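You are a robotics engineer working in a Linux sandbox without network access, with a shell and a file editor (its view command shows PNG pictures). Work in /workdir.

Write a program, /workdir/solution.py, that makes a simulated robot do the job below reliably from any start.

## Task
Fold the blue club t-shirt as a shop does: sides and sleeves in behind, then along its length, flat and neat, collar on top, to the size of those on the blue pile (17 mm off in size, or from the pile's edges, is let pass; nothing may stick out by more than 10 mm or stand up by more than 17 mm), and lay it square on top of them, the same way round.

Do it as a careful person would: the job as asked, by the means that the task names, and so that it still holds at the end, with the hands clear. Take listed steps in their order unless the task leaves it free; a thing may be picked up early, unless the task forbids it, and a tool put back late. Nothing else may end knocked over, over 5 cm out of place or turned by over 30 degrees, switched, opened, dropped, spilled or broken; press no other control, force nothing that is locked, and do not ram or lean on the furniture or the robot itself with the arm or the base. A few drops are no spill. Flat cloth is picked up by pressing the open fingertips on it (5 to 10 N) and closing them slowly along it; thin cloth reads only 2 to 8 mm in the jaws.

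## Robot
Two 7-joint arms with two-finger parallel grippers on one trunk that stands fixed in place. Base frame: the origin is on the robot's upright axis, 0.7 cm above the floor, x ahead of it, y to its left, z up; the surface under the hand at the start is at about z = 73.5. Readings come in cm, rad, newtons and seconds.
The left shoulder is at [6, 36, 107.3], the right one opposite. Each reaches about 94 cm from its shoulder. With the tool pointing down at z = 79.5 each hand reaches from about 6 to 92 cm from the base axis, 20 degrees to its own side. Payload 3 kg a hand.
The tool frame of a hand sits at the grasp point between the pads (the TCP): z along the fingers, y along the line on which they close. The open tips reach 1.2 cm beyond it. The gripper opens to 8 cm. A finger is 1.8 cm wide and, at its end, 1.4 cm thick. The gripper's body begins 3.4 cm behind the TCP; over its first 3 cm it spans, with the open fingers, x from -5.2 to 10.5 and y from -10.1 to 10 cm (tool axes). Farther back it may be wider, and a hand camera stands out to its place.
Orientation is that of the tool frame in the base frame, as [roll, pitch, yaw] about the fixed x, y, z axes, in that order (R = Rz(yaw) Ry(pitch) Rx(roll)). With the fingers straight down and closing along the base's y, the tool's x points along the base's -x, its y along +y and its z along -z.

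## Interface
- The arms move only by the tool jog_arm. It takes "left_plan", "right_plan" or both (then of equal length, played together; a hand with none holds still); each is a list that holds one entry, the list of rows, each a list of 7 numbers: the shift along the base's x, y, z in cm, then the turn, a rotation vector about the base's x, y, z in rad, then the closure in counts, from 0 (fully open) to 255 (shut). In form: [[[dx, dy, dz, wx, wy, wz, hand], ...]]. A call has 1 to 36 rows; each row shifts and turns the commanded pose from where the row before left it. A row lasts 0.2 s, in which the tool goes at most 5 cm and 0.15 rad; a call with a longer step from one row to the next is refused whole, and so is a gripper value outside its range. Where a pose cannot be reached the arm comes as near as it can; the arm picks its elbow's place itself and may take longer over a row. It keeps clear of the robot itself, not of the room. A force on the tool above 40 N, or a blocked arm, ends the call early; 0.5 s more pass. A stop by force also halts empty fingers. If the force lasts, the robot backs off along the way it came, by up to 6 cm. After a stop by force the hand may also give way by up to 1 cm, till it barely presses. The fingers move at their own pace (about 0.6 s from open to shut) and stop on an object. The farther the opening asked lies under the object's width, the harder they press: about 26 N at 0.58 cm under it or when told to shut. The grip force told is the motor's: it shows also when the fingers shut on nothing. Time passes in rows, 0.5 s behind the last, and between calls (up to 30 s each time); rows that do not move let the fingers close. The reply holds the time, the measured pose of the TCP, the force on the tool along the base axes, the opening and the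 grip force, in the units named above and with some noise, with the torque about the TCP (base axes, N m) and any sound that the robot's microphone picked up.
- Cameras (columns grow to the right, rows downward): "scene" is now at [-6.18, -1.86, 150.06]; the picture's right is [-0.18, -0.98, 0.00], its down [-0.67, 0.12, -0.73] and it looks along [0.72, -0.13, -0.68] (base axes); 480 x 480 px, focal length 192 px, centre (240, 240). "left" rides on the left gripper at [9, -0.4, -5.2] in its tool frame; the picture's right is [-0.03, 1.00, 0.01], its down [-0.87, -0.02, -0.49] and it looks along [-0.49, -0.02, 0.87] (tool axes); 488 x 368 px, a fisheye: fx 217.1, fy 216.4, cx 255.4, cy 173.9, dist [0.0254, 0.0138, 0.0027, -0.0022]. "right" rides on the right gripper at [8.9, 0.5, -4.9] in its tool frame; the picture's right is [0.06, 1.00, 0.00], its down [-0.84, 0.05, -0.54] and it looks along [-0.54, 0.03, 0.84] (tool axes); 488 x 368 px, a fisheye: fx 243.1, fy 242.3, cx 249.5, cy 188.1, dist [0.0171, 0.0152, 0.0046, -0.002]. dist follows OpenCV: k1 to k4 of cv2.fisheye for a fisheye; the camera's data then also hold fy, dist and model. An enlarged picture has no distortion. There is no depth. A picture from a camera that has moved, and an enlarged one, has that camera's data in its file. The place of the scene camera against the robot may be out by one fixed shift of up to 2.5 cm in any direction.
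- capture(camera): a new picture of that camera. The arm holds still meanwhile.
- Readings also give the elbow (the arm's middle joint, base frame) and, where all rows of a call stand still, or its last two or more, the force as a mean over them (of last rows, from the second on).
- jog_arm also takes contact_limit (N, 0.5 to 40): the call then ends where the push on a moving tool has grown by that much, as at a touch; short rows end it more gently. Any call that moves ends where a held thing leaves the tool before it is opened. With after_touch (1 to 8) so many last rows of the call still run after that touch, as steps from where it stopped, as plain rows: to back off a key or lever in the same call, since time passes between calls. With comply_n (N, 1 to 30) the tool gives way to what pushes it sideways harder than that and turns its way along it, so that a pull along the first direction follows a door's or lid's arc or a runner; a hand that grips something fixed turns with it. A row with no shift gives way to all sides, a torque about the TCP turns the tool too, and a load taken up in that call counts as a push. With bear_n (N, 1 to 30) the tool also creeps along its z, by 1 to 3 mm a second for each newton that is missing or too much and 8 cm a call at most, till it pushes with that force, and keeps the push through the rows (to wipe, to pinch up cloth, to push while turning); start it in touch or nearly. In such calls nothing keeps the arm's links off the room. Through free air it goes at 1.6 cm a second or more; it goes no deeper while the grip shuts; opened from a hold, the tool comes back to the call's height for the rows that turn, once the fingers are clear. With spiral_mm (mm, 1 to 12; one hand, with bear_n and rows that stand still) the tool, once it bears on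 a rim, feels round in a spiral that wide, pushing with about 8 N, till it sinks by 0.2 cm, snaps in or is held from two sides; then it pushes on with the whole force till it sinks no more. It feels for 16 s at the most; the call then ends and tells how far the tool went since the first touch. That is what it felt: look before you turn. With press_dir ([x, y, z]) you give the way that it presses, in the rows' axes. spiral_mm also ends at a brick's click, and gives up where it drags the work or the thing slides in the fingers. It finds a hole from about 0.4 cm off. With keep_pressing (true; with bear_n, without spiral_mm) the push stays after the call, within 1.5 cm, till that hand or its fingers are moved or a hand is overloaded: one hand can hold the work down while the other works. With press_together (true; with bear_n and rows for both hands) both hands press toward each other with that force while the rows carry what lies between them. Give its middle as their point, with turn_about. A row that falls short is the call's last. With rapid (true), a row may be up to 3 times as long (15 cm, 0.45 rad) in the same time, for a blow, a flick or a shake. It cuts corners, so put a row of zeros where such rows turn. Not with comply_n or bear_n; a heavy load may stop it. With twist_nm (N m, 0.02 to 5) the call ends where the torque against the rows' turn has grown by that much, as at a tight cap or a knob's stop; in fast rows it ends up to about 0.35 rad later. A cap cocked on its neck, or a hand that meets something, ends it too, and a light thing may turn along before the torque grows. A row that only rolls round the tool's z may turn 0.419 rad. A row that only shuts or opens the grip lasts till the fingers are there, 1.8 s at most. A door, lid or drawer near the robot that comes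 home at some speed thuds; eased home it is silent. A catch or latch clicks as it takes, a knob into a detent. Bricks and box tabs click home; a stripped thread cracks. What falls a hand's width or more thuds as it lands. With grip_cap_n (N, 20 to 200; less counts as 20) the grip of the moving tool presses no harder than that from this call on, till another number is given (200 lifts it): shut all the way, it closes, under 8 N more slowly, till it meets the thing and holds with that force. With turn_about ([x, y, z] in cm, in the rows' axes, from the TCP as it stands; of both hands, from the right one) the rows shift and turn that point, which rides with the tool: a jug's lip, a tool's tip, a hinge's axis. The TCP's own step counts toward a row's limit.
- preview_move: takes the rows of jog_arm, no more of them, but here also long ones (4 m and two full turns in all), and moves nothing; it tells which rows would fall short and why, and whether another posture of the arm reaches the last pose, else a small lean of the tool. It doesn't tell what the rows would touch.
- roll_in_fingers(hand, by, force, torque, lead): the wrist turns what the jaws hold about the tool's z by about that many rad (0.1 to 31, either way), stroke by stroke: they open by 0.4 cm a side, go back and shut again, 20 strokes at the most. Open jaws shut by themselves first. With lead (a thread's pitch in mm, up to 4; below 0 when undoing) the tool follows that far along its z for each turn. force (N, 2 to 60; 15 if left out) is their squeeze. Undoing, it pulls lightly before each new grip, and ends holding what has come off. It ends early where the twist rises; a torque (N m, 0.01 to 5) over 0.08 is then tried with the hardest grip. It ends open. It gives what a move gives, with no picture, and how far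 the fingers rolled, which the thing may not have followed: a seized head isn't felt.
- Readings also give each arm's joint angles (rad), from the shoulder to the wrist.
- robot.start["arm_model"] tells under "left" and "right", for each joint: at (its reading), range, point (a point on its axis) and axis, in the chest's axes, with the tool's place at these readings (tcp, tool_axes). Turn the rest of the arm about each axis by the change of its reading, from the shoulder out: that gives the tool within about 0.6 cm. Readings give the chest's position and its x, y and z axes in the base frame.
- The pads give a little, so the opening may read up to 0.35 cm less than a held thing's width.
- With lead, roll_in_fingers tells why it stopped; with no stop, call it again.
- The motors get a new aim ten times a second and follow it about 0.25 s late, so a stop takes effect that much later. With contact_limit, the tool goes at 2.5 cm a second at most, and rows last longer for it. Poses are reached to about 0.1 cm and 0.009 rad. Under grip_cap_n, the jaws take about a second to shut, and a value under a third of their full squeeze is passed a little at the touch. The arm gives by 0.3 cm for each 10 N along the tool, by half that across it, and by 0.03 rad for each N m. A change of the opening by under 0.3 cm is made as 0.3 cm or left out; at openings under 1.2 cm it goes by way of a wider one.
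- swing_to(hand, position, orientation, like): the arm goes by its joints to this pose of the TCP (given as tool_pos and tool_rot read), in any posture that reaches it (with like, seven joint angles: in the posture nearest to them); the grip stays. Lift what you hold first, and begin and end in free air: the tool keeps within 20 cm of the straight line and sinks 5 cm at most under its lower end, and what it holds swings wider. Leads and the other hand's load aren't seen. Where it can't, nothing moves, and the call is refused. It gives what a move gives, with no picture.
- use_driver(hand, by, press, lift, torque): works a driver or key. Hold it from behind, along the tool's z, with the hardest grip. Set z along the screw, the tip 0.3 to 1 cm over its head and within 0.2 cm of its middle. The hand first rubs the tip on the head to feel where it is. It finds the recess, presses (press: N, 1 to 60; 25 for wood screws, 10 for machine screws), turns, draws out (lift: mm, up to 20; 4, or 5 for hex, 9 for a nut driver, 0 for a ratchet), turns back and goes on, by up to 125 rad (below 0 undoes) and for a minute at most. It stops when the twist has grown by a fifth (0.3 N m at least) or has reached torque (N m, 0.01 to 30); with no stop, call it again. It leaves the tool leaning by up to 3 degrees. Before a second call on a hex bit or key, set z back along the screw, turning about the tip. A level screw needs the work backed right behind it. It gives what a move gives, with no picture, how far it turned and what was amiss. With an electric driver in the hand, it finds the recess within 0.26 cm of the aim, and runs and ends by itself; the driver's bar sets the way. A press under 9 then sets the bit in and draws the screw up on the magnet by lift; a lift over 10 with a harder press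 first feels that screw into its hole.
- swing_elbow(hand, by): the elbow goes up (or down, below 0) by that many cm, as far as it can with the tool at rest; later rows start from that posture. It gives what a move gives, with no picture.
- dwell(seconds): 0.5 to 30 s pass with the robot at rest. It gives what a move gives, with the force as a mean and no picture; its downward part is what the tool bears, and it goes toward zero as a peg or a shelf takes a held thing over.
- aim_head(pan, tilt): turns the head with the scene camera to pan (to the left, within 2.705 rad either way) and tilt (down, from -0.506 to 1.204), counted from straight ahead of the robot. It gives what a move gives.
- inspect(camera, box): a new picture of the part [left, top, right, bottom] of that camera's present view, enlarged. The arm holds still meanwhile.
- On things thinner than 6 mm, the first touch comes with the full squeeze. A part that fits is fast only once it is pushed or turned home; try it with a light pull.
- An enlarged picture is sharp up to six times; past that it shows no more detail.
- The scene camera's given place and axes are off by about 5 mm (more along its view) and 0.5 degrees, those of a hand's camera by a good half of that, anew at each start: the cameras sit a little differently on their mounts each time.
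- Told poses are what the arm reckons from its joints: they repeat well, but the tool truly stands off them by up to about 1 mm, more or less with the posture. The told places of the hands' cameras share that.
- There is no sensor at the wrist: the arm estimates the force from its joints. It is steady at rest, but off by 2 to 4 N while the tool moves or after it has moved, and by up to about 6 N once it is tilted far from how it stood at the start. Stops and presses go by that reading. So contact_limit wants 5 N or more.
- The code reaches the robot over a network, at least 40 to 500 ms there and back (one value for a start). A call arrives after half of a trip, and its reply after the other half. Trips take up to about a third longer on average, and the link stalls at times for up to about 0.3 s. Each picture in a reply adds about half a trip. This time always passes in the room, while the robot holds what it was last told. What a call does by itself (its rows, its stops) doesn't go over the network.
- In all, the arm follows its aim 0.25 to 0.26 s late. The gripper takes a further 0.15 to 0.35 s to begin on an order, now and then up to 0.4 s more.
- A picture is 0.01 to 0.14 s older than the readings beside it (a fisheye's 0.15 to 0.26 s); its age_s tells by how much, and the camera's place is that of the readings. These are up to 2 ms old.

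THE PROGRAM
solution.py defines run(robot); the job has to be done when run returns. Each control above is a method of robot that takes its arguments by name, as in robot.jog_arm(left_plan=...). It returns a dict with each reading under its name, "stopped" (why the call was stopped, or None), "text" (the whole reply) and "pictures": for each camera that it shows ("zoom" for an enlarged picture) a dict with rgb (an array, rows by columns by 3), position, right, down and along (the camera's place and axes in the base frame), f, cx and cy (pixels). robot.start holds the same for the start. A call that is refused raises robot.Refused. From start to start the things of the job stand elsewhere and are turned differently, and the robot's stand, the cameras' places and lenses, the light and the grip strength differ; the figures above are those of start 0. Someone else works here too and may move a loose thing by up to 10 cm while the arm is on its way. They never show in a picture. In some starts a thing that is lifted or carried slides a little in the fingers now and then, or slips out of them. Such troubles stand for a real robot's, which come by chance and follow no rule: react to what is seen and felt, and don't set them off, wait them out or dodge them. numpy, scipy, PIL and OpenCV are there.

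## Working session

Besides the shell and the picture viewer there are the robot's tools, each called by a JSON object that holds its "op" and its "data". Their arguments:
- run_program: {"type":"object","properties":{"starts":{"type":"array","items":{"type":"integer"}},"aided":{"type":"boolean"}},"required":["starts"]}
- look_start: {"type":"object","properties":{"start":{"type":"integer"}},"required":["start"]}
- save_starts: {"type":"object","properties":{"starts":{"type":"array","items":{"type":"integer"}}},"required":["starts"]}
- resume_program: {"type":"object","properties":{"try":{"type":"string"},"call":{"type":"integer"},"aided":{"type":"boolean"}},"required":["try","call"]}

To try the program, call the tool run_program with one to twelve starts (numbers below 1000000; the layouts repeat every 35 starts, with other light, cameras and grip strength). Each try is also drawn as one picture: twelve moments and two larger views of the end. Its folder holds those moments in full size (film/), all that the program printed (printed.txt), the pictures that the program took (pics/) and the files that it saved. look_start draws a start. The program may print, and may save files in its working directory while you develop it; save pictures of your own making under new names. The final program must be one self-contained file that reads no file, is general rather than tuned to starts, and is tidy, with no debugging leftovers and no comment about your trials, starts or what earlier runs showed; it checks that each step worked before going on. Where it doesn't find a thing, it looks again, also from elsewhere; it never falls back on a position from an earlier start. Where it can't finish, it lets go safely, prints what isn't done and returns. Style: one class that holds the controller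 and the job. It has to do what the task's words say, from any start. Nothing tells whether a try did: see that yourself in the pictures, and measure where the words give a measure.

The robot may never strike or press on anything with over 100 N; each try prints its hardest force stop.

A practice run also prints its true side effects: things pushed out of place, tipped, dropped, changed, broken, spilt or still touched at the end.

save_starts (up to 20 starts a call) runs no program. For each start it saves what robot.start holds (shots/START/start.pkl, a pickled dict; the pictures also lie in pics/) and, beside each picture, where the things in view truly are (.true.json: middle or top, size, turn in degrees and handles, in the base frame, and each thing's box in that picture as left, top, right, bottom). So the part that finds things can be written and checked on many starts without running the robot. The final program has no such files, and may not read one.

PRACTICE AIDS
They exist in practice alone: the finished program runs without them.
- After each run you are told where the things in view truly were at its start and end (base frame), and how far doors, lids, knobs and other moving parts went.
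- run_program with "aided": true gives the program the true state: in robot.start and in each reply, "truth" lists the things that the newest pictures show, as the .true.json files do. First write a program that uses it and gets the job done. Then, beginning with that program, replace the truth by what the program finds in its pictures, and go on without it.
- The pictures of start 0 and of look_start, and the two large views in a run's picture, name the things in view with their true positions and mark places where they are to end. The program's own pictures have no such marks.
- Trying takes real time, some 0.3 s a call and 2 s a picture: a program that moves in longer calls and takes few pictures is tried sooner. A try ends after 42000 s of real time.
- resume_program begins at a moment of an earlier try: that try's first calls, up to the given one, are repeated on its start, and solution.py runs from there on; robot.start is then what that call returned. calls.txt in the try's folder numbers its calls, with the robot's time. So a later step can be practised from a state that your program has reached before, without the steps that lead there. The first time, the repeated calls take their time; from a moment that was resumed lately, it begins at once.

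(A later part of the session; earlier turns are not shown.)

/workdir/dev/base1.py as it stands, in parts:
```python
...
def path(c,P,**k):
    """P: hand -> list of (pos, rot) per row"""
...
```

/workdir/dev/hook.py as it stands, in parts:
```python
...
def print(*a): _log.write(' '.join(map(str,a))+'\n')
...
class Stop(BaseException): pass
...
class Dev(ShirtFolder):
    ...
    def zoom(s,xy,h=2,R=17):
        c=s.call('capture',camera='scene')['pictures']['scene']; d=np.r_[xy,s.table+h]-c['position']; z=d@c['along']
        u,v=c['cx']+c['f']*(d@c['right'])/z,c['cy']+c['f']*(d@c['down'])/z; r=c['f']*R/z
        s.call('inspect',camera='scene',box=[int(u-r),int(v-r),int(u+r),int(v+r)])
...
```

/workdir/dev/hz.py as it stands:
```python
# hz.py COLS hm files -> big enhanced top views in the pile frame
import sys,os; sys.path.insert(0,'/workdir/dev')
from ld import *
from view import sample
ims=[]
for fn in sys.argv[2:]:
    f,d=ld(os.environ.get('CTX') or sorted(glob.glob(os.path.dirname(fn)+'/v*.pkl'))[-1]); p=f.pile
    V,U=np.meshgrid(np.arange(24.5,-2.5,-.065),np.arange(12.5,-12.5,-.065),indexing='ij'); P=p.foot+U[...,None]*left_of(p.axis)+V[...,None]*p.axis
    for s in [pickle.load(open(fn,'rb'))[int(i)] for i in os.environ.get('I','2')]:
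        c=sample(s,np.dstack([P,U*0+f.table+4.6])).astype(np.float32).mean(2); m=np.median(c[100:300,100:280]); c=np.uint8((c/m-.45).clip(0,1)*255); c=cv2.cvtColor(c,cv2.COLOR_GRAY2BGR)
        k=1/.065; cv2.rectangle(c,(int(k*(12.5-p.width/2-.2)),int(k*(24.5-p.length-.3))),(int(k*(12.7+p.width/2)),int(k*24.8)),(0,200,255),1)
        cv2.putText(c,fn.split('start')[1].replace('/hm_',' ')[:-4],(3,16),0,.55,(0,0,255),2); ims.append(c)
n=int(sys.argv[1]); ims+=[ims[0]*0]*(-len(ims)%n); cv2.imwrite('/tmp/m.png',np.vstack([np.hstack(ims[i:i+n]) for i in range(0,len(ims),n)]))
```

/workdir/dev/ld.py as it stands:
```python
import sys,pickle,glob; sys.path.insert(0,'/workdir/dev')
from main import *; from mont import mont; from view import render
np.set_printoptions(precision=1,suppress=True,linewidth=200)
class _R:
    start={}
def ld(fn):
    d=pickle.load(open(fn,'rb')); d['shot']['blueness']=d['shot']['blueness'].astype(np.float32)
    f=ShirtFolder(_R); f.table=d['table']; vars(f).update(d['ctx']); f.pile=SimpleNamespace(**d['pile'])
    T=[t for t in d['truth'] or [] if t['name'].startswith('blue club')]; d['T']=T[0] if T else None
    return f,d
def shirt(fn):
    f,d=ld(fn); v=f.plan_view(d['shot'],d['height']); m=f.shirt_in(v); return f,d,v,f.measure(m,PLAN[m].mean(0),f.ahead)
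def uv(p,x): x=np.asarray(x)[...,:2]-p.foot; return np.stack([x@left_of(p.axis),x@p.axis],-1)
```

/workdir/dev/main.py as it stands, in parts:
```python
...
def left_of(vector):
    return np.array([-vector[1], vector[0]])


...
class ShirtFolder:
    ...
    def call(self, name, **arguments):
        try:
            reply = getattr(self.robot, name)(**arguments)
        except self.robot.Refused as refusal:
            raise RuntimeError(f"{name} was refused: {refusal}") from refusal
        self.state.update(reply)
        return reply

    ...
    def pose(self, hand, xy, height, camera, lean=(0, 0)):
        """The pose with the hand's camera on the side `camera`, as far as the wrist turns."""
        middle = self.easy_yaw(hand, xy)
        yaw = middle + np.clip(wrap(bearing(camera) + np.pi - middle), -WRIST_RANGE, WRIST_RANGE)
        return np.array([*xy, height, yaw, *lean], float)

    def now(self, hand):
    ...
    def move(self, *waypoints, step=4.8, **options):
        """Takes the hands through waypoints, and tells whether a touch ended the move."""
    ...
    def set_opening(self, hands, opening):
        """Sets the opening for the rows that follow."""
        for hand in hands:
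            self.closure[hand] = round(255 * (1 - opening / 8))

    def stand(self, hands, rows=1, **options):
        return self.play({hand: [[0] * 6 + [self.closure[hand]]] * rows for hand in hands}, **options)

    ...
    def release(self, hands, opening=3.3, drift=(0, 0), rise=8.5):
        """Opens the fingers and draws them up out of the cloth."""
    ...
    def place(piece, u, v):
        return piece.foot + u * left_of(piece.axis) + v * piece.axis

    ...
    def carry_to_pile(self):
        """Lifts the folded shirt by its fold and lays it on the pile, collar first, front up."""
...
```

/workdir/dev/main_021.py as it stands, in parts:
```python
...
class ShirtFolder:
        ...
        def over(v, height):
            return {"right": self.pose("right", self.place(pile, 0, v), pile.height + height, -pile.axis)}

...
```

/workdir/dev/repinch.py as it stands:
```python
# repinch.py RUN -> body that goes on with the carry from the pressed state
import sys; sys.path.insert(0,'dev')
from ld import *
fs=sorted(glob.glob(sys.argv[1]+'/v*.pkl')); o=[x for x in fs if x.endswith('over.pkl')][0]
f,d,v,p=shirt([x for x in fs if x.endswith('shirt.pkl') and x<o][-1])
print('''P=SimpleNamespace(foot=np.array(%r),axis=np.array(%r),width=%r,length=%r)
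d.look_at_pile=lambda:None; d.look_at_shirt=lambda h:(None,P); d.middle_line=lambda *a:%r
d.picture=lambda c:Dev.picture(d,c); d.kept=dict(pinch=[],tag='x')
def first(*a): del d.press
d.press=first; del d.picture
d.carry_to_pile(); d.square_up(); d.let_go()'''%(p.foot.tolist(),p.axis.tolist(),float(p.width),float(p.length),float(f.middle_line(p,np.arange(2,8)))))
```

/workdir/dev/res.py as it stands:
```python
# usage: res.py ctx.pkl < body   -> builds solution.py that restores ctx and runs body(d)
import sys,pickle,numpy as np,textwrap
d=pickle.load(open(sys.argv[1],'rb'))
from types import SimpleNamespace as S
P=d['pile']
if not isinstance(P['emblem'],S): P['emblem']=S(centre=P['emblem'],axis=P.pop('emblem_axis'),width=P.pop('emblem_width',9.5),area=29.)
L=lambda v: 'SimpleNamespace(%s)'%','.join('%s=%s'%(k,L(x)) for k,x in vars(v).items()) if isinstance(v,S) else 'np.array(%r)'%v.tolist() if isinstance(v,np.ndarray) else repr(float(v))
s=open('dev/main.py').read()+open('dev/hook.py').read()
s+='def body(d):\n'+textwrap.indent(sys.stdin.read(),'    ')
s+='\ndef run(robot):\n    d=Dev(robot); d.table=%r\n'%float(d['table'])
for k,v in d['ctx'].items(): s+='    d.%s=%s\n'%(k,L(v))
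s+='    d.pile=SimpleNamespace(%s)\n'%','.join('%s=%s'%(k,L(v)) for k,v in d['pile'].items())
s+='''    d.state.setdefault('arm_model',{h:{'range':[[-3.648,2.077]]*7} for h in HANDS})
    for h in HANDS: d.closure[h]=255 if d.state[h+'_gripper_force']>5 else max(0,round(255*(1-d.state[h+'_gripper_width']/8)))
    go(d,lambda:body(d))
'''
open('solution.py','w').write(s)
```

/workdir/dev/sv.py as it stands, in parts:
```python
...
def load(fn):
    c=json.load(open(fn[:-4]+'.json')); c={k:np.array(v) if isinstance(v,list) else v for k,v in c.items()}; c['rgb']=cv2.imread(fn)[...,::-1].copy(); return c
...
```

{"op": "resume_program", "data": {"try": "057_start173", "call": 202}}

```text
start 173: the program ran to its end; ended at 445 s after 38 calls; force stops 1, the hardest at 40 N; side effects: none; picture: runs/059_start173/film.png
truly, at the start (base frame, cm): blue club t-shirt middle [57.6, 6.7, 76.5], its own corners (two of the hem, then the upper outer ends) [[59.4, 6.0, 74.1], [56.3, 11.8, 74.1], [54.2, 15.5, 74.5], [63.9, -0.9, 74.0]], the middle of its top edge [58.1, 18.2, 74.1], 24% lying open; folded club t-shirt middle [53.3, -40.9, 76.9]; folded club t-shirt middle [53.0, -41.7, 74.9]; pink leader spool middle [48.8, 43.1, 75.8], turned -71.0 degrees; red spare spool middle [40.2, 44.3, 75.8], turned -41.0 degrees; blue washer tub middle [34.3, 41.6, 75.9], turned -99.0 degrees; green cleaner bottle middle [54.4, 54.7, 78.5], turned -36.0 degrees
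truly, at the end (base frame, cm): blue club t-shirt middle [58.0, -39.0, 78.1], its own corners (two of the hem, then the upper outer ends) [[60.6, -35.9, 76.9], [63.5, -41.8, 77.7], [67.7, -41.0, 74.0], [63.1, -30.5, 74.8]], the middle of its top edge [63.3, -35.0, 77.3], 27% lying open; folded club t-shirt middle [53.2, -40.9, 76.4]; folded club t-shirt middle [53.0, -41.7, 74.8]; pink leader spool middle [48.8, 43.1, 75.8], turned -71.0 degrees; green cleaner bottle middle [54.4, 54.7, 78.5], turned -36.0 degrees; red spare spool middle [40.2, 44.3, 75.8], turned -41.0 degrees; white swab tube middle [59.0, 59.1, 77.5], turned -92.0 degrees; amber oil dropper middle [47.5, 58.6, 78.2], turned -112.0 degrees; purple wax stick middle [41.6, 54.1, 76.7], turned -65.0 degrees; blue washer tub middle [34.3, 41.6, 75.9], turned -99.0 degrees; yellow grease jar middle [35.4, 57.2, 75.9], turned -66.0 degrees; orange bearing carton middle [29.1, 51.1, 76.0], turned -75.0 degrees
```

```bash
cd /workdir; cat runs/059*/log.txt | cut -c1-160; python3 dev/hz.py 4 runs/059_*/hm_*.pkl
```

```text
carry_to_pile n0 t375 real0
      > 1 jog_arm stopped in row 1 (right hand): the force on the tool passed its limit at 40 N (the readings are from after the stop); the commande
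    pinch 6  r [62.   0.2  1.6] lean0.22 F11 w0.46 dt 10.5
    over: emblem moved (array([-0.2, -0.1]), np.float64(0.98)) hang None
    rel [0.1 5.2] w 0.43
square_up n12 t400 real422
      swing 28 right [-0.4  0.4  0.5  1.7 -0.4  1.5 -0.4]
    relief 1  n36 mid 4.9 med 4.9 max 7.0 []
Traceback (most recent call last):
  File "solution.py", line 1483, in go
    try: f()
         ~^^
  File "solution.py", line 1511, in <lambda>
    go(d,lambda:body(d))
                ~~~~^^^
  File "solution.py", line 1497, in body
    d.carry_to_pile(); d.square_up(); d.let_go()
                       ~~~~~~~~~~~^^
  File "solution.py", line 1473, in f
    try: r=inner(s,*a,**k)
           ~~~~~^^^^^^^^^^
  File "solution.py", line 1303, in square_up
    stack = self.look_at_stack()
  File "solution.py", line 1413, in look_at_stack
    r=super().look_at_stack(); p=s.pile
  File "solution.py", line 1282, in look_at_stack
    raise RuntimeError("the shirt does not lie folded and front up on the pile")
RuntimeError: the shirt does not lie folded and front up on the pile

end n36 t443 real843
```

View /tmp/m.png

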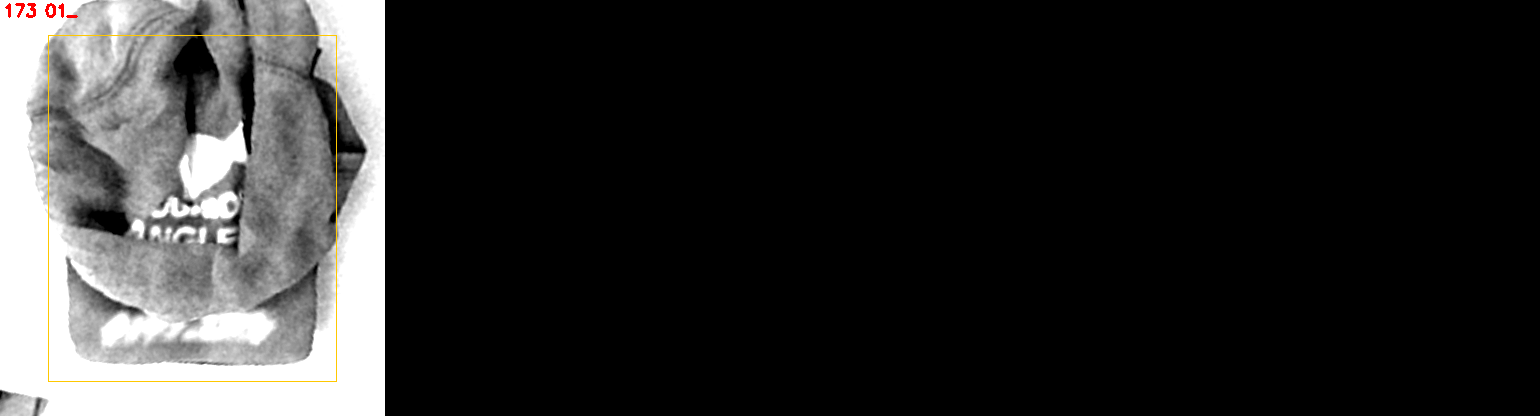

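```bash
cd /workdir; (python3 dev/repinch.py runs/057_start173 | head -5; cat <<'E'
def side():
    p=d.now('right'); d.zoom(p[:2],max(2,p[2]-9),13)
side()
pin=d.pinch
def rel(*a,**k): side(); Dev.release(d,*a,**k); side()
d.release=rel
def pinch(*a,**k): pin(*a,**k); side(); raise Stop('x')
d.pinch=pinch
try: d.carry_to_pile()
except Stop: pass
yaw=d.now('right')[3]
for v,h in ((5.5,11),(13,20),(13,26)):
    d.move({'right':np.r_[d.place(P,0,v),h,yaw,0,0]},step=4); side()
d.pile=None
E
) | python3 dev/res.py runs/057_start173/v15_pile.pkl
cat > dev/zm.py <<'E'
import sys,glob,cv2,numpy as np
n,S=int(sys.argv[1]),int(sys.argv[2]); ims=[]
for f in sys.argv[3:]:
    im=cv2.resize(cv2.imread(f),(S,S),interpolation=cv2.INTER_AREA); im=np.uint8(255*(im/255)**.7); cv2.putText(im,f.split('/')[-1][:3],(3,16),0,.5,(0,0,255),1); ims.append(im)
ims+=[ims[0]*0]*(-len(ims)%n); cv2.imwrite('/tmp/m.png',np.vstack([np.hstack(ims[i:i+n]) for i in range(0,len(ims),n)]))
E
```

```text
(no output)
```

{"op": "resume_program", "data": {"try": "057_start173", "call": 202}}

```text
start 173: the program ran to its end; ended at 396 s after 23 calls; force stops 1, the hardest at 40 N; side effects: club tee is still touched; picture: runs/060_start173/film.png
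truly, at the start (base frame, cm): blue club t-shirt middle [57.6, 6.7, 76.5], its own corners (two of the hem, then the upper outer ends) [[59.4, 6.0, 74.1], [56.3, 11.8, 74.1], [54.2, 15.5, 74.5], [63.9, -0.9, 74.0]], the middle of its top edge [58.1, 18.2, 74.1], 24% lying open; folded club t-shirt middle [53.3, -40.9, 76.9]; folded club t-shirt middle [53.0, -41.7, 74.9]; pink leader spool middle [48.8, 43.1, 75.8], turned -71.0 degrees; red spare spool middle [40.2, 44.3, 75.8], turned -41.0 degrees; blue washer tub middle [34.3, 41.6, 75.9], turned -99.0 degrees; green cleaner bottle middle [54.4, 54.7, 78.5], turned -36.0 degrees
truly, at the end (base frame, cm): blue club t-shirt middle [71.2, 0.2, 90.6], its own corners (two of the hem, then the upper outer ends) [[73.8, -2.6, 80.4], [74.3, 1.2, 82.3], [73.5, -1.3, 87.6], [72.3, 0.2, 86.5]], the middle of its top edge [70.8, 1.0, 80.3], 11% lying open; pink leader spool middle [48.8, 43.1, 75.8], turned -71.0 degrees; green cleaner bottle middle [54.4, 54.7, 78.5], turned -36.0 degrees; red spare spool middle [40.2, 44.3, 75.8], turned -41.0 degrees; white swab tube middle [59.0, 59.1, 77.5], turned -92.0 degrees; amber oil dropper middle [47.5, 58.6, 78.2], turned -112.0 degrees; purple wax stick middle [41.6, 54.1, 76.7], turned -65.0 degrees; blue washer tub middle [34.3, 41.6, 75.9], turned -99.0 degrees; yellow grease jar middle [35.4, 57.2, 75.9], turned -66.0 degrees; orange bearing carton middle [29.1, 51.1, 76.0], turned -75.0 degrees
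```

```bash
cd /workdir; cat runs/060*/log.txt | cut -c1-130; python3 dev/zm.py 4 370 runs/060*/pics/*zoom.png
```

```text
carry_to_pile n2 t375 real7
      > 3 jog_arm stopped in row 1 (right hand): the force on the tool passed its limit at 40 N (the readings are from after the s
    pinch 12  r [61.9  0.1  1.6] lean0.22 F11 w0.57 dt 14.5
end n23 t395 real286
```

View /tmp/m.png

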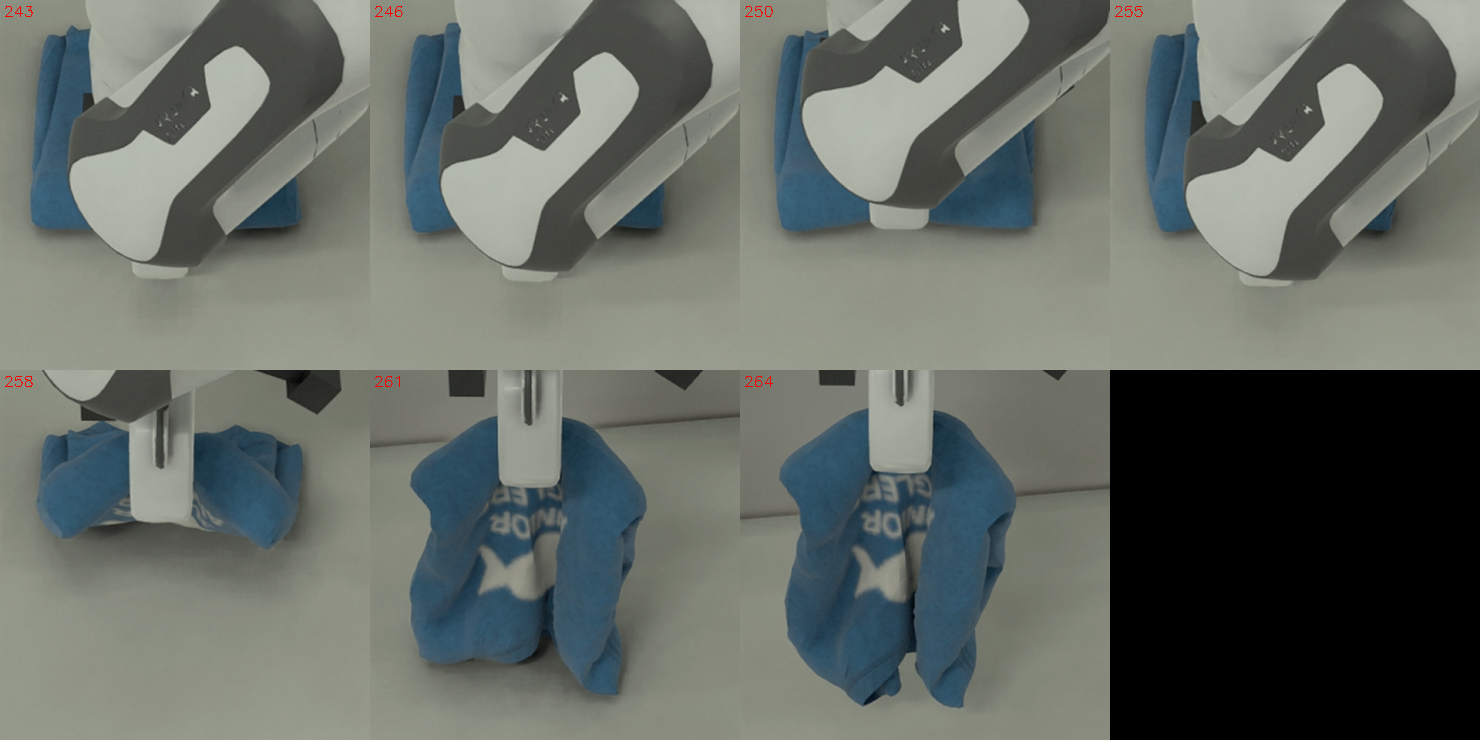

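```bash
cd /workdir; L=""; for r in runs/048_* runs/049_*; do n=$(ls $r/pics/*zoom.png 2>/dev/null | wc -l); [ $n -ge 2 ] && L="$L $(ls $r/pics/*zoom.png | head -1)" && echo -n "${r#runs/} $(sed -n '/^carry/,$p' $r/log.txt | grep -m1 pinch | grep -o 'w[0-9.]*') | "; done; python3 dev/zm.py 6 240 $(echo $L | cut -d' ' -f1-12)
```

```text
Traceback (most recent call last):
  File "/workdir/dev/zm.py", line 5, in <module>
    ims+=[ims[0]*0]*(-len(ims)%n); cv2.imwrite('/tmp/m.png',np.vstack([np.hstack(ims[i:i+n]) for i in range(0,len(ims),n)]))
          ~~~^^^
IndexError: list index out of range
```

View /tmp/m.png

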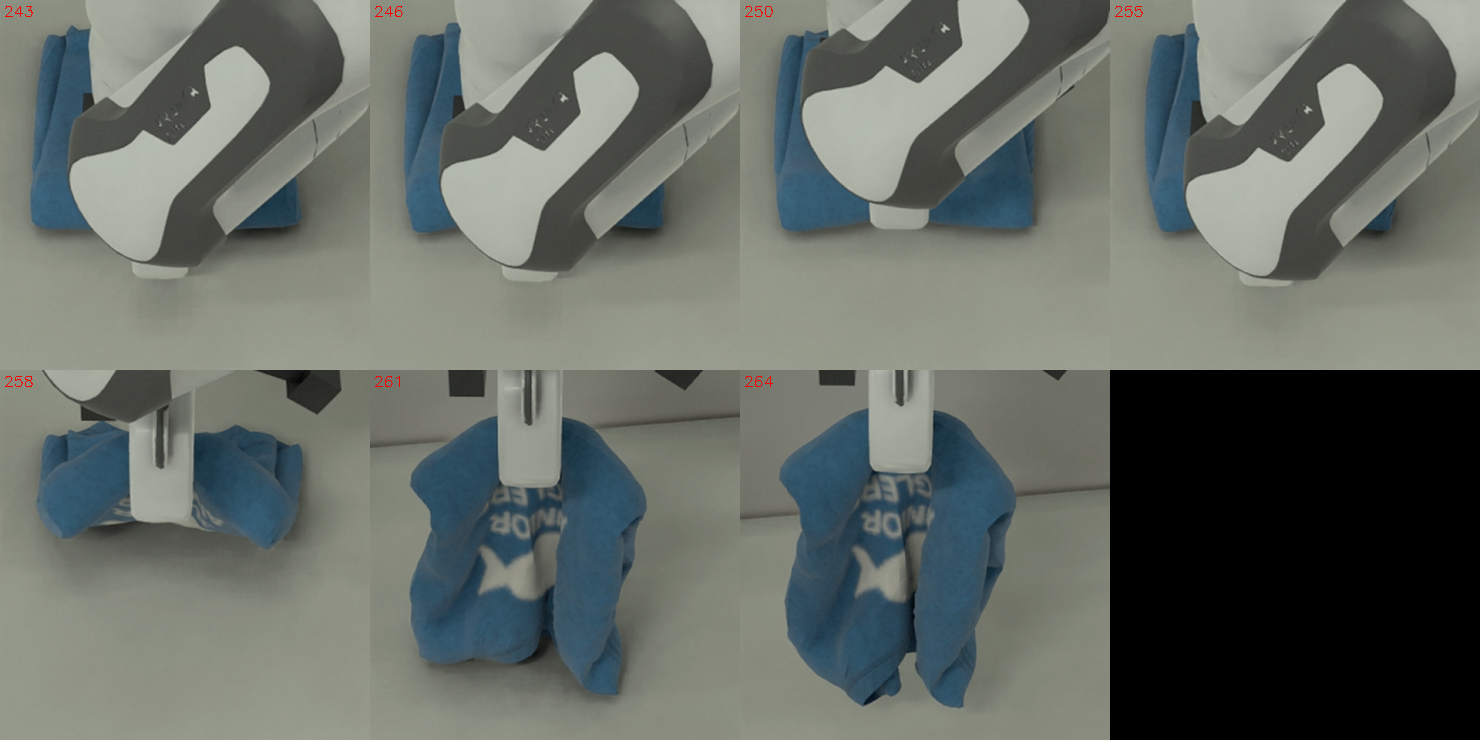

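```bash
cd /workdir; cat > dev/watch.txt <<'E'
def show(t): print(t,d.now('right')[:3].round(2).tolist(),'F',np.array(d.state['right_force']),'w',d.state['right_gripper_width'])
def front():
    p=d.now('right'); d.zoom(p[:2],max(2,p[2]-9),13)
def side(t):
    show(t); d.call('inspect',camera='left',box=[195,60,315,180])
o=left_of(P.axis); d.set_opening(['left'],8)
def watch(): d.move({'left':d.pose('left',d.place(P,21,3.5),16,o,-0.3*o)},{'left':d.pose('left',d.place(P,19,3.5),4,o,-0.6*o)})
def hang():
    yaw=d.now('right')[3]
    d.move(*({'right':np.r_[d.place(P,0,v),h,yaw,0,0]} for v,h in ((5.5,11),(13,20),(13,26))),step=4); front(); show('hang')
E
(python3 dev/repinch.py runs/057_start173 | head -1; cat dev/watch.txt; cat <<'E'
watch(); side('8')
for op in (6,4,2,0):
    d.set_opening(['right'],op); d.stand(['right']); side(op)
hang(); d.pile=None
E
) | python3 dev/res.py runs/057_start173/v15_pile.pkl
```

```text
(no output)
```

{"op": "resume_program", "data": {"try": "057_start173", "call": 202}}

```text
start 173: the program ran to its end; ended at 400 s after 13 calls; force stops 0; side effects: club tee is still touched; picture: runs/061_start173/film.png
truly, at the start (base frame, cm): blue club t-shirt middle [57.6, 6.7, 76.5], its own corners (two of the hem, then the upper outer ends) [[59.4, 6.0, 74.1], [56.3, 11.8, 74.1], [54.2, 15.5, 74.5], [63.9, -0.9, 74.0]], the middle of its top edge [58.1, 18.2, 74.1], 24% lying open; folded club t-shirt middle [53.3, -40.9, 76.9]; folded club t-shirt middle [53.0, -41.7, 74.9]; pink leader spool middle [48.8, 43.1, 75.8], turned -71.0 degrees; red spare spool middle [40.2, 44.3, 75.8], turned -41.0 degrees; blue washer tub middle [34.3, 41.6, 75.9], turned -99.0 degrees; green cleaner bottle middle [54.4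, 54.7, 78.5], turned -36.0 degrees
truly, at the end (base frame, cm): blue club t-shirt middle [71.5, -0.1, 91.1], its own corners (two of the hem, then the upper outer ends) [[71.5, -2.4, 80.9], [74.9, 1.7, 82.5], [72.4, -1.3, 89.4], [72.3, -0.1, 87.1]], the middle of its top edge [70.1, 1.8, 81.0], 10% lying open; pink leader spool middle [48.8, 43.1, 75.8], turned -71.0 degrees; red spare spool middle [40.2, 44.3, 75.8], turned -41.0 degrees; blue washer tub middle [34.3, 41.6, 75.9], turned -99.0 degrees; green cleaner bottle middle [54.4, 54.7, 78.5], turned -36.0 degrees; white swab tube middle [59.0, 59.1, 77.5], turned -92.0 degrees; purple wax stick middle [41.6, 54.1, 76.7], turned -65.0 degrees; amber oil dropper middle [47.5, 58.6, 78.2], turned -112.0 degrees
```

```bash
cd /workdir; cat runs/061*/log.txt | cut -c1-130; python3 dev/zm.py 3 380 runs/061*/pics/*zoom.png
```

```text
8 [61.75, -0.02, 2.36] F [-2. -4.  8.] w 7.99
6 [61.84, 0.02, 2.19] F [-0.3 -0.9  4.9] w 5.99
4 [61.81, -0.01, 1.99] F [ 0.3 -0.2  0.8] w 4.02
2 [61.81, -0.01, 2.01] F [ 0.3 -0.2  0.8] w 2.05
0 [61.74, 0.01, 2.05] F [ 0.8 -0.7  2.4] w 0.65
hang [71.14, 0.06, 25.88] F [-0.1 -1.1 -0.9] w 0.62
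end n13 t400 real369
```

View /tmp/m.png

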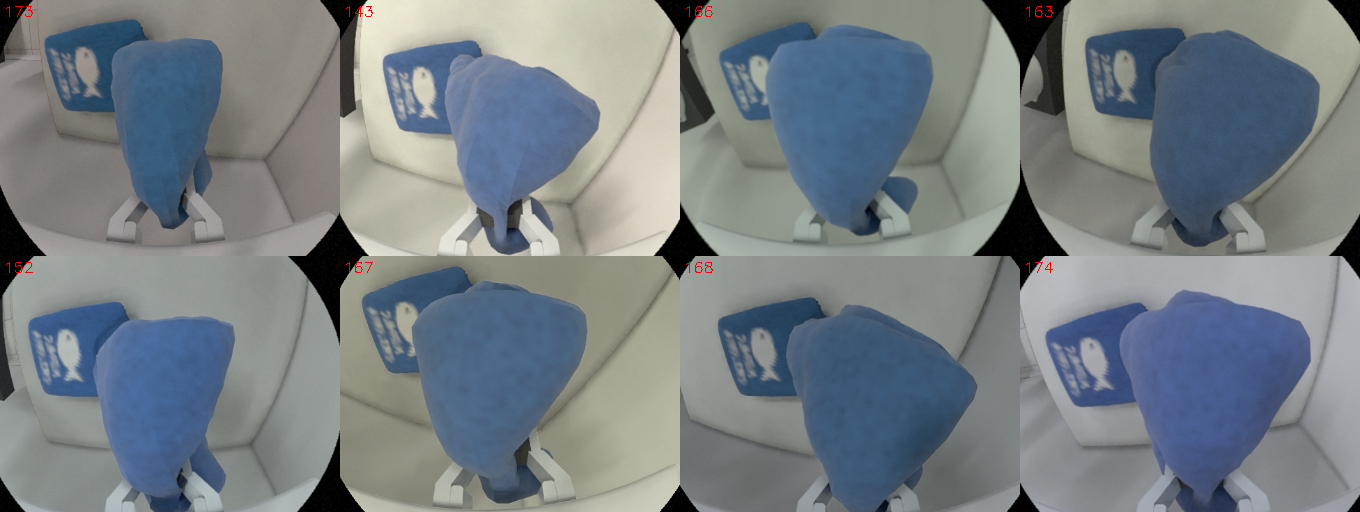

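```bash
cd /workdir; cat > /tmp/t.py <<'E'
import sys,re; sys.path.insert(0,'/workdir/dev')
from ld import *
ims=[]
for r in ['057_start173','055_start143','057_start166','057_start163','055_start152','057_start167','057_start168','057_start174']:
    d=pickle.load(open(sorted(glob.glob('/workdir/runs/%s/v*over.pkl'%r))[0],'rb')); im=d['shot']['rgb'][...,::-1]
    im=np.uint8(255*(cv2.resize(im,(340,256))/255)**.7); cv2.putText(im,r[-3:],(3,16),0,.5,(0,0,255),1); ims.append(im)
cv2.imwrite('/tmp/m.png',np.vstack([np.hstack(ims[:4]),np.hstack(ims[4:])]))
# film frames that fall into the hang
for r in sorted(glob.glob('/workdir/runs/0[45][04579]_*')):
    try: log=open(r+'/log.txt').read(); t=int(re.search(r'square_up n\d+ t(\d+)',log)[1])
    except Exception: continue
    for f in glob.glob(r+'/film/*s.png'):
        k=int(re.search(r'_(\d+)s',f.split('/')[-1])[1])
        if 5<t-k<13: print(f[14:],t-k,end=' | ')
E
python3 /tmp/t.py; grep -l "EXTRA=True" runs/*/solution.py | cut -d/ -f2 | cut -c1-3 | uniq | tr '\n' ' '
```

```text
049_start106/film/09_405s.png 8 | 054_start135/film/10_389s.png 7 | 055_start154/film/09_375s.png 7 | 055_start162/film/09_368s.png 8 | 057_start163/film/10_344s.png 7 | 057_start166/film/10_469s.png 11 | 059_start173/film/03_393s.png 7 | 059_start173/film/02_393s.png 7 | 046 
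```

View /tmp/m.png

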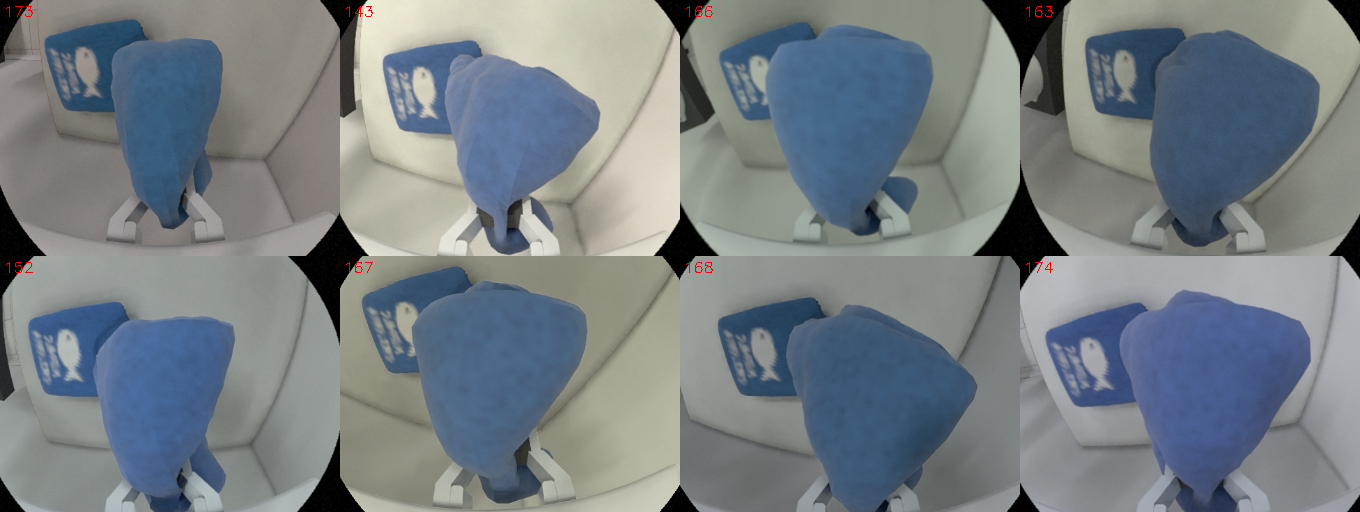

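```bash
cd /workdir; L=""; for r in runs/046_*; do n=$(ls $r/pics/*zoom.png 2>/dev/null | wc -l); [ $n -ge 2 ] && L="$L $(ls $r/pics/*zoom.png | head -1)" && echo -n "${r#runs/} $(sed -n '/^carry/,$p' $r/log.txt | grep -m1 pinch | grep -o 'w[0-9.]*') | "; done; python3 dev/zm.py 5 240 $(echo $L | cut -d' ' -f1-10)
```

```text
away) -> lay sideways & regrasp swapped.
bow, swing_elbow up; never park at y<-38.
```

View /tmp/m.png

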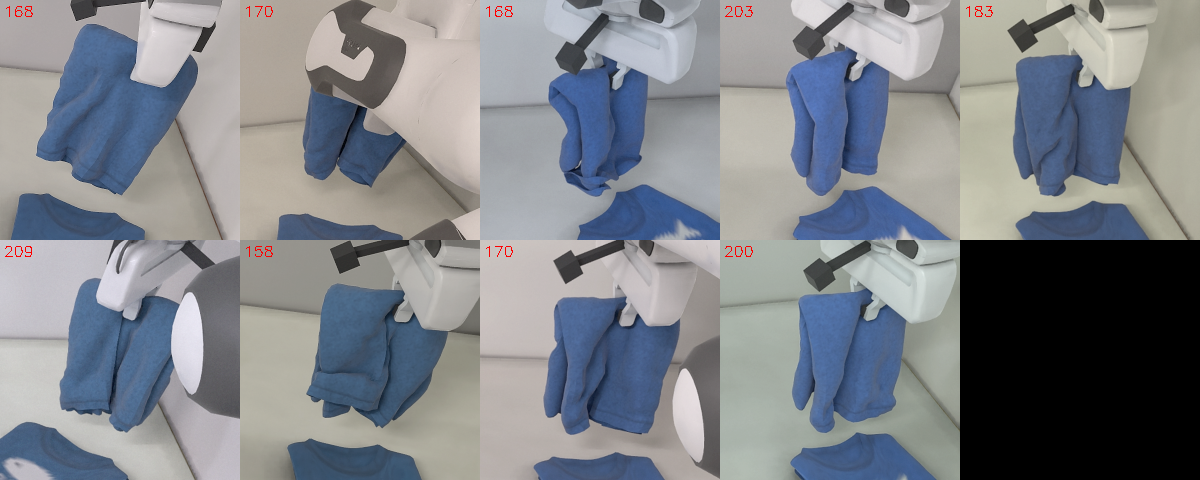

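```bash
cd /workdir; (python3 dev/repinch.py runs/057_start173 | head -1; cat dev/watch.txt; cat <<'E'
d.set_opening(['right'],5); d.stand(['right'],bear_n=10); show(5); d.stand(['right'],rows=5,bear_n=10); show('bear')
d.set_opening(['right'],0); d.stand(['right'],bear_n=12); show(0)
hang(); d.pile=None
E
) | python3 dev/res.py runs/057_start173/v15_pile.pkl
```

```text
(no output)
```

{"op": "resume_program", "data": {"try": "057_start173", "call": 202}}

```text
start 173: the program ran to its end; ended at 387 s after 6 calls; force stops 1, the hardest at 40 N; side effects: club tee is still touched; picture: runs/062_start173/film.png
truly, at the start (base frame, cm): blue club t-shirt middle [57.6, 6.7, 76.5], its own corners (two of the hem, then the upper outer ends) [[59.4, 6.0, 74.1], [56.3, 11.8, 74.1], [54.2, 15.5, 74.5], [63.9, -0.9, 74.0]], the middle of its top edge [58.1, 18.2, 74.1], 24% lying open; folded club t-shirt middle [53.3, -40.9, 76.9]; folded club t-shirt middle [53.0, -41.7, 74.9]; pink leader spool middle [48.8, 43.1, 75.8], turned -71.0 degrees; red spare spool middle [40.2, 44.3, 75.8], turned -41.0 degrees; blue washer tub middle [34.3, 41.6, 75.9], turned -99.0 degrees; green cleaner bottle middle [54.4, 54.7, 78.5], turned -36.0 degrees
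truly, at the end (base frame, cm): blue club t-shirt middle [71.4, -0.1, 91.9], its own corners (two of the hem, then the upper outer ends) [[70.2, -0.6, 82.8], [74.2, 0.4, 83.3], [72.2, -1.4, 90.4], [71.7, -0.1, 89.3]], the middle of its top edge [69.6, 1.6, 81.3], 10% lying open; pink leader spool middle [48.8, 43.1, 75.8], turned -71.0 degrees; green cleaner bottle middle [54.4, 54.7, 78.5], turned -36.0 degrees; red spare spool middle [40.2, 44.3, 75.8], turned -41.0 degrees; white swab tube middle [59.0, 59.1, 77.5], turned -92.0 degrees; amber oil dropper middle [47.5, 58.6, 78.2], turned -112.0 degrees; purple wax stick middle [41.6, 54.1, 76.7], turned -65.0 degrees; blue washer tub middle [34.3, 41.6, 75.9], turned -99.0 degrees; yellow grease jar middle [35.4, 57.2, 75.9], turned -66.0 degrees; orange bearing carton middle [29.1, 51.1, 76.0], turned -75.0 degrees
```

```bash
cd /workdir; (python3 dev/repinch.py runs/057_start173 | head -1; cat dev/watch.txt; cat <<'E'
d.kept=dict(pinch=[],tag='x'); yaw=d.now('right')[3]
d.set_opening(['right'],0); d.stand(['right'],bear_n=12); d.stand(['right'],bear_n=12); show('first')
d.release(['right'],8,rise=5); front()
d.pinch({'right':np.r_[d.place(P,0,5),2.8,yaw,.22*P.axis]},8,force=10,bear_n=12)
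hang(); d.pile=None
E
) | python3 dev/res.py runs/057_start173/v15_pile.pkl
```

```text
(no output)
```

{"op": "resume_program", "data": {"try": "057_start173", "call": 202}}

```text
start 173: the program ran to its end; ended at 391 s after 12 calls; force stops 1, the hardest at 40 N; side effects: club tee is still touched; picture: runs/063_start173/film.png
truly, at the start (base frame, cm): blue club t-shirt middle [57.6, 6.7, 76.5], its own corners (two of the hem, then the upper outer ends) [[59.4, 6.0, 74.1], [56.3, 11.8, 74.1], [54.2, 15.5, 74.5], [63.9, -0.9, 74.0]], the middle of its top edge [58.1, 18.2, 74.1], 24% lying open; folded club t-shirt middle [53.3, -40.9, 76.9]; folded club t-shirt middle [53.0, -41.7, 74.9]; pink leader spool middle [48.8, 43.1, 75.8], turned -71.0 degrees; red spare spool middle [40.2, 44.3, 75.8], turned -41.0 degrees; blue washer tub middle [34.3, 41.6, 75.9], turned -99.0 degrees; green cleaner bottle middle [54.4, 54.7, 78.5], turned -36.0 degrees
truly, at the end (base frame, cm): blue club t-shirt middle [71.3, 0.0, 92.5], its own corners (two of the hem, then the upper outer ends) [[73.8, 0.0, 83.3], [73.7, 3.3, 84.3], [73.3, -0.6, 91.1], [71.3, 0.4, 90.0]], the middle of its top edge [68.8, 0.0, 81.3], 10% lying open; pink leader spool middle [48.8, 43.1, 75.8], turned -71.0 degrees; green cleaner bottle middle [54.4, 54.7, 78.5], turned -36.0 degrees; red spare spool middle [40.2, 44.3, 75.8], turned -41.0 degrees; white swab tube middle [59.0, 59.1, 77.5], turned -92.0 degrees; amber oil dropper middle [47.5, 58.6, 78.2], turned -112.0 degrees; purple wax stick middle [41.6, 54.1, 76.7], turned -65.0 degrees; blue washer tub middle [34.3, 41.6, 75.9], turned -99.0 degrees; yellow grease jar middle [35.4, 57.2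, 75.9], turned -66.0 degrees; orange bearing carton middle [29.1, 51.1, 76.0], turned -75.0 degrees
```

```bash
cd /workdir; cat runs/06[23]*/log.txt | cut -c1-130; python3 dev/zm.py 3 330 runs/06[23]*/pics/*zoom.png
```

```text
      > 1 jog_arm stopped in row 1 (right hand): the force on the tool passed its limit at 40 N (the readings are from after the s
5 [61.81, -0.05, 2.11] F [ 0.4 -0.3 -0.1] w 5.0
bear [61.84, -0.02, 2.07] F [-4.1 -2.5  8.6] w 5.05
0 [62.17, 0.14, 1.72] F [ 1.6 -0.7 11.8] w 0.76
hang [70.97, -0.06, 25.32] F [ 0.1 -0.6 -0.4] w 0.7
end n6 t386 real153
      > 1 jog_arm stopped in row 1 (right hand): the force on the tool passed its limit at 40 N (the readings are from after the s
first [61.92, -0.01, 1.81] F [ 1.3 -1.6  3.8] w 0.54
    pinch 9  r [63.5  0.2  1.8] lean0.23 F11 w0.68 dt 7.5
hang [71.02, -0.03, 25.53] F [ 0.1 -0.4  0.7] w 0.65
end n12 t391 real187
```

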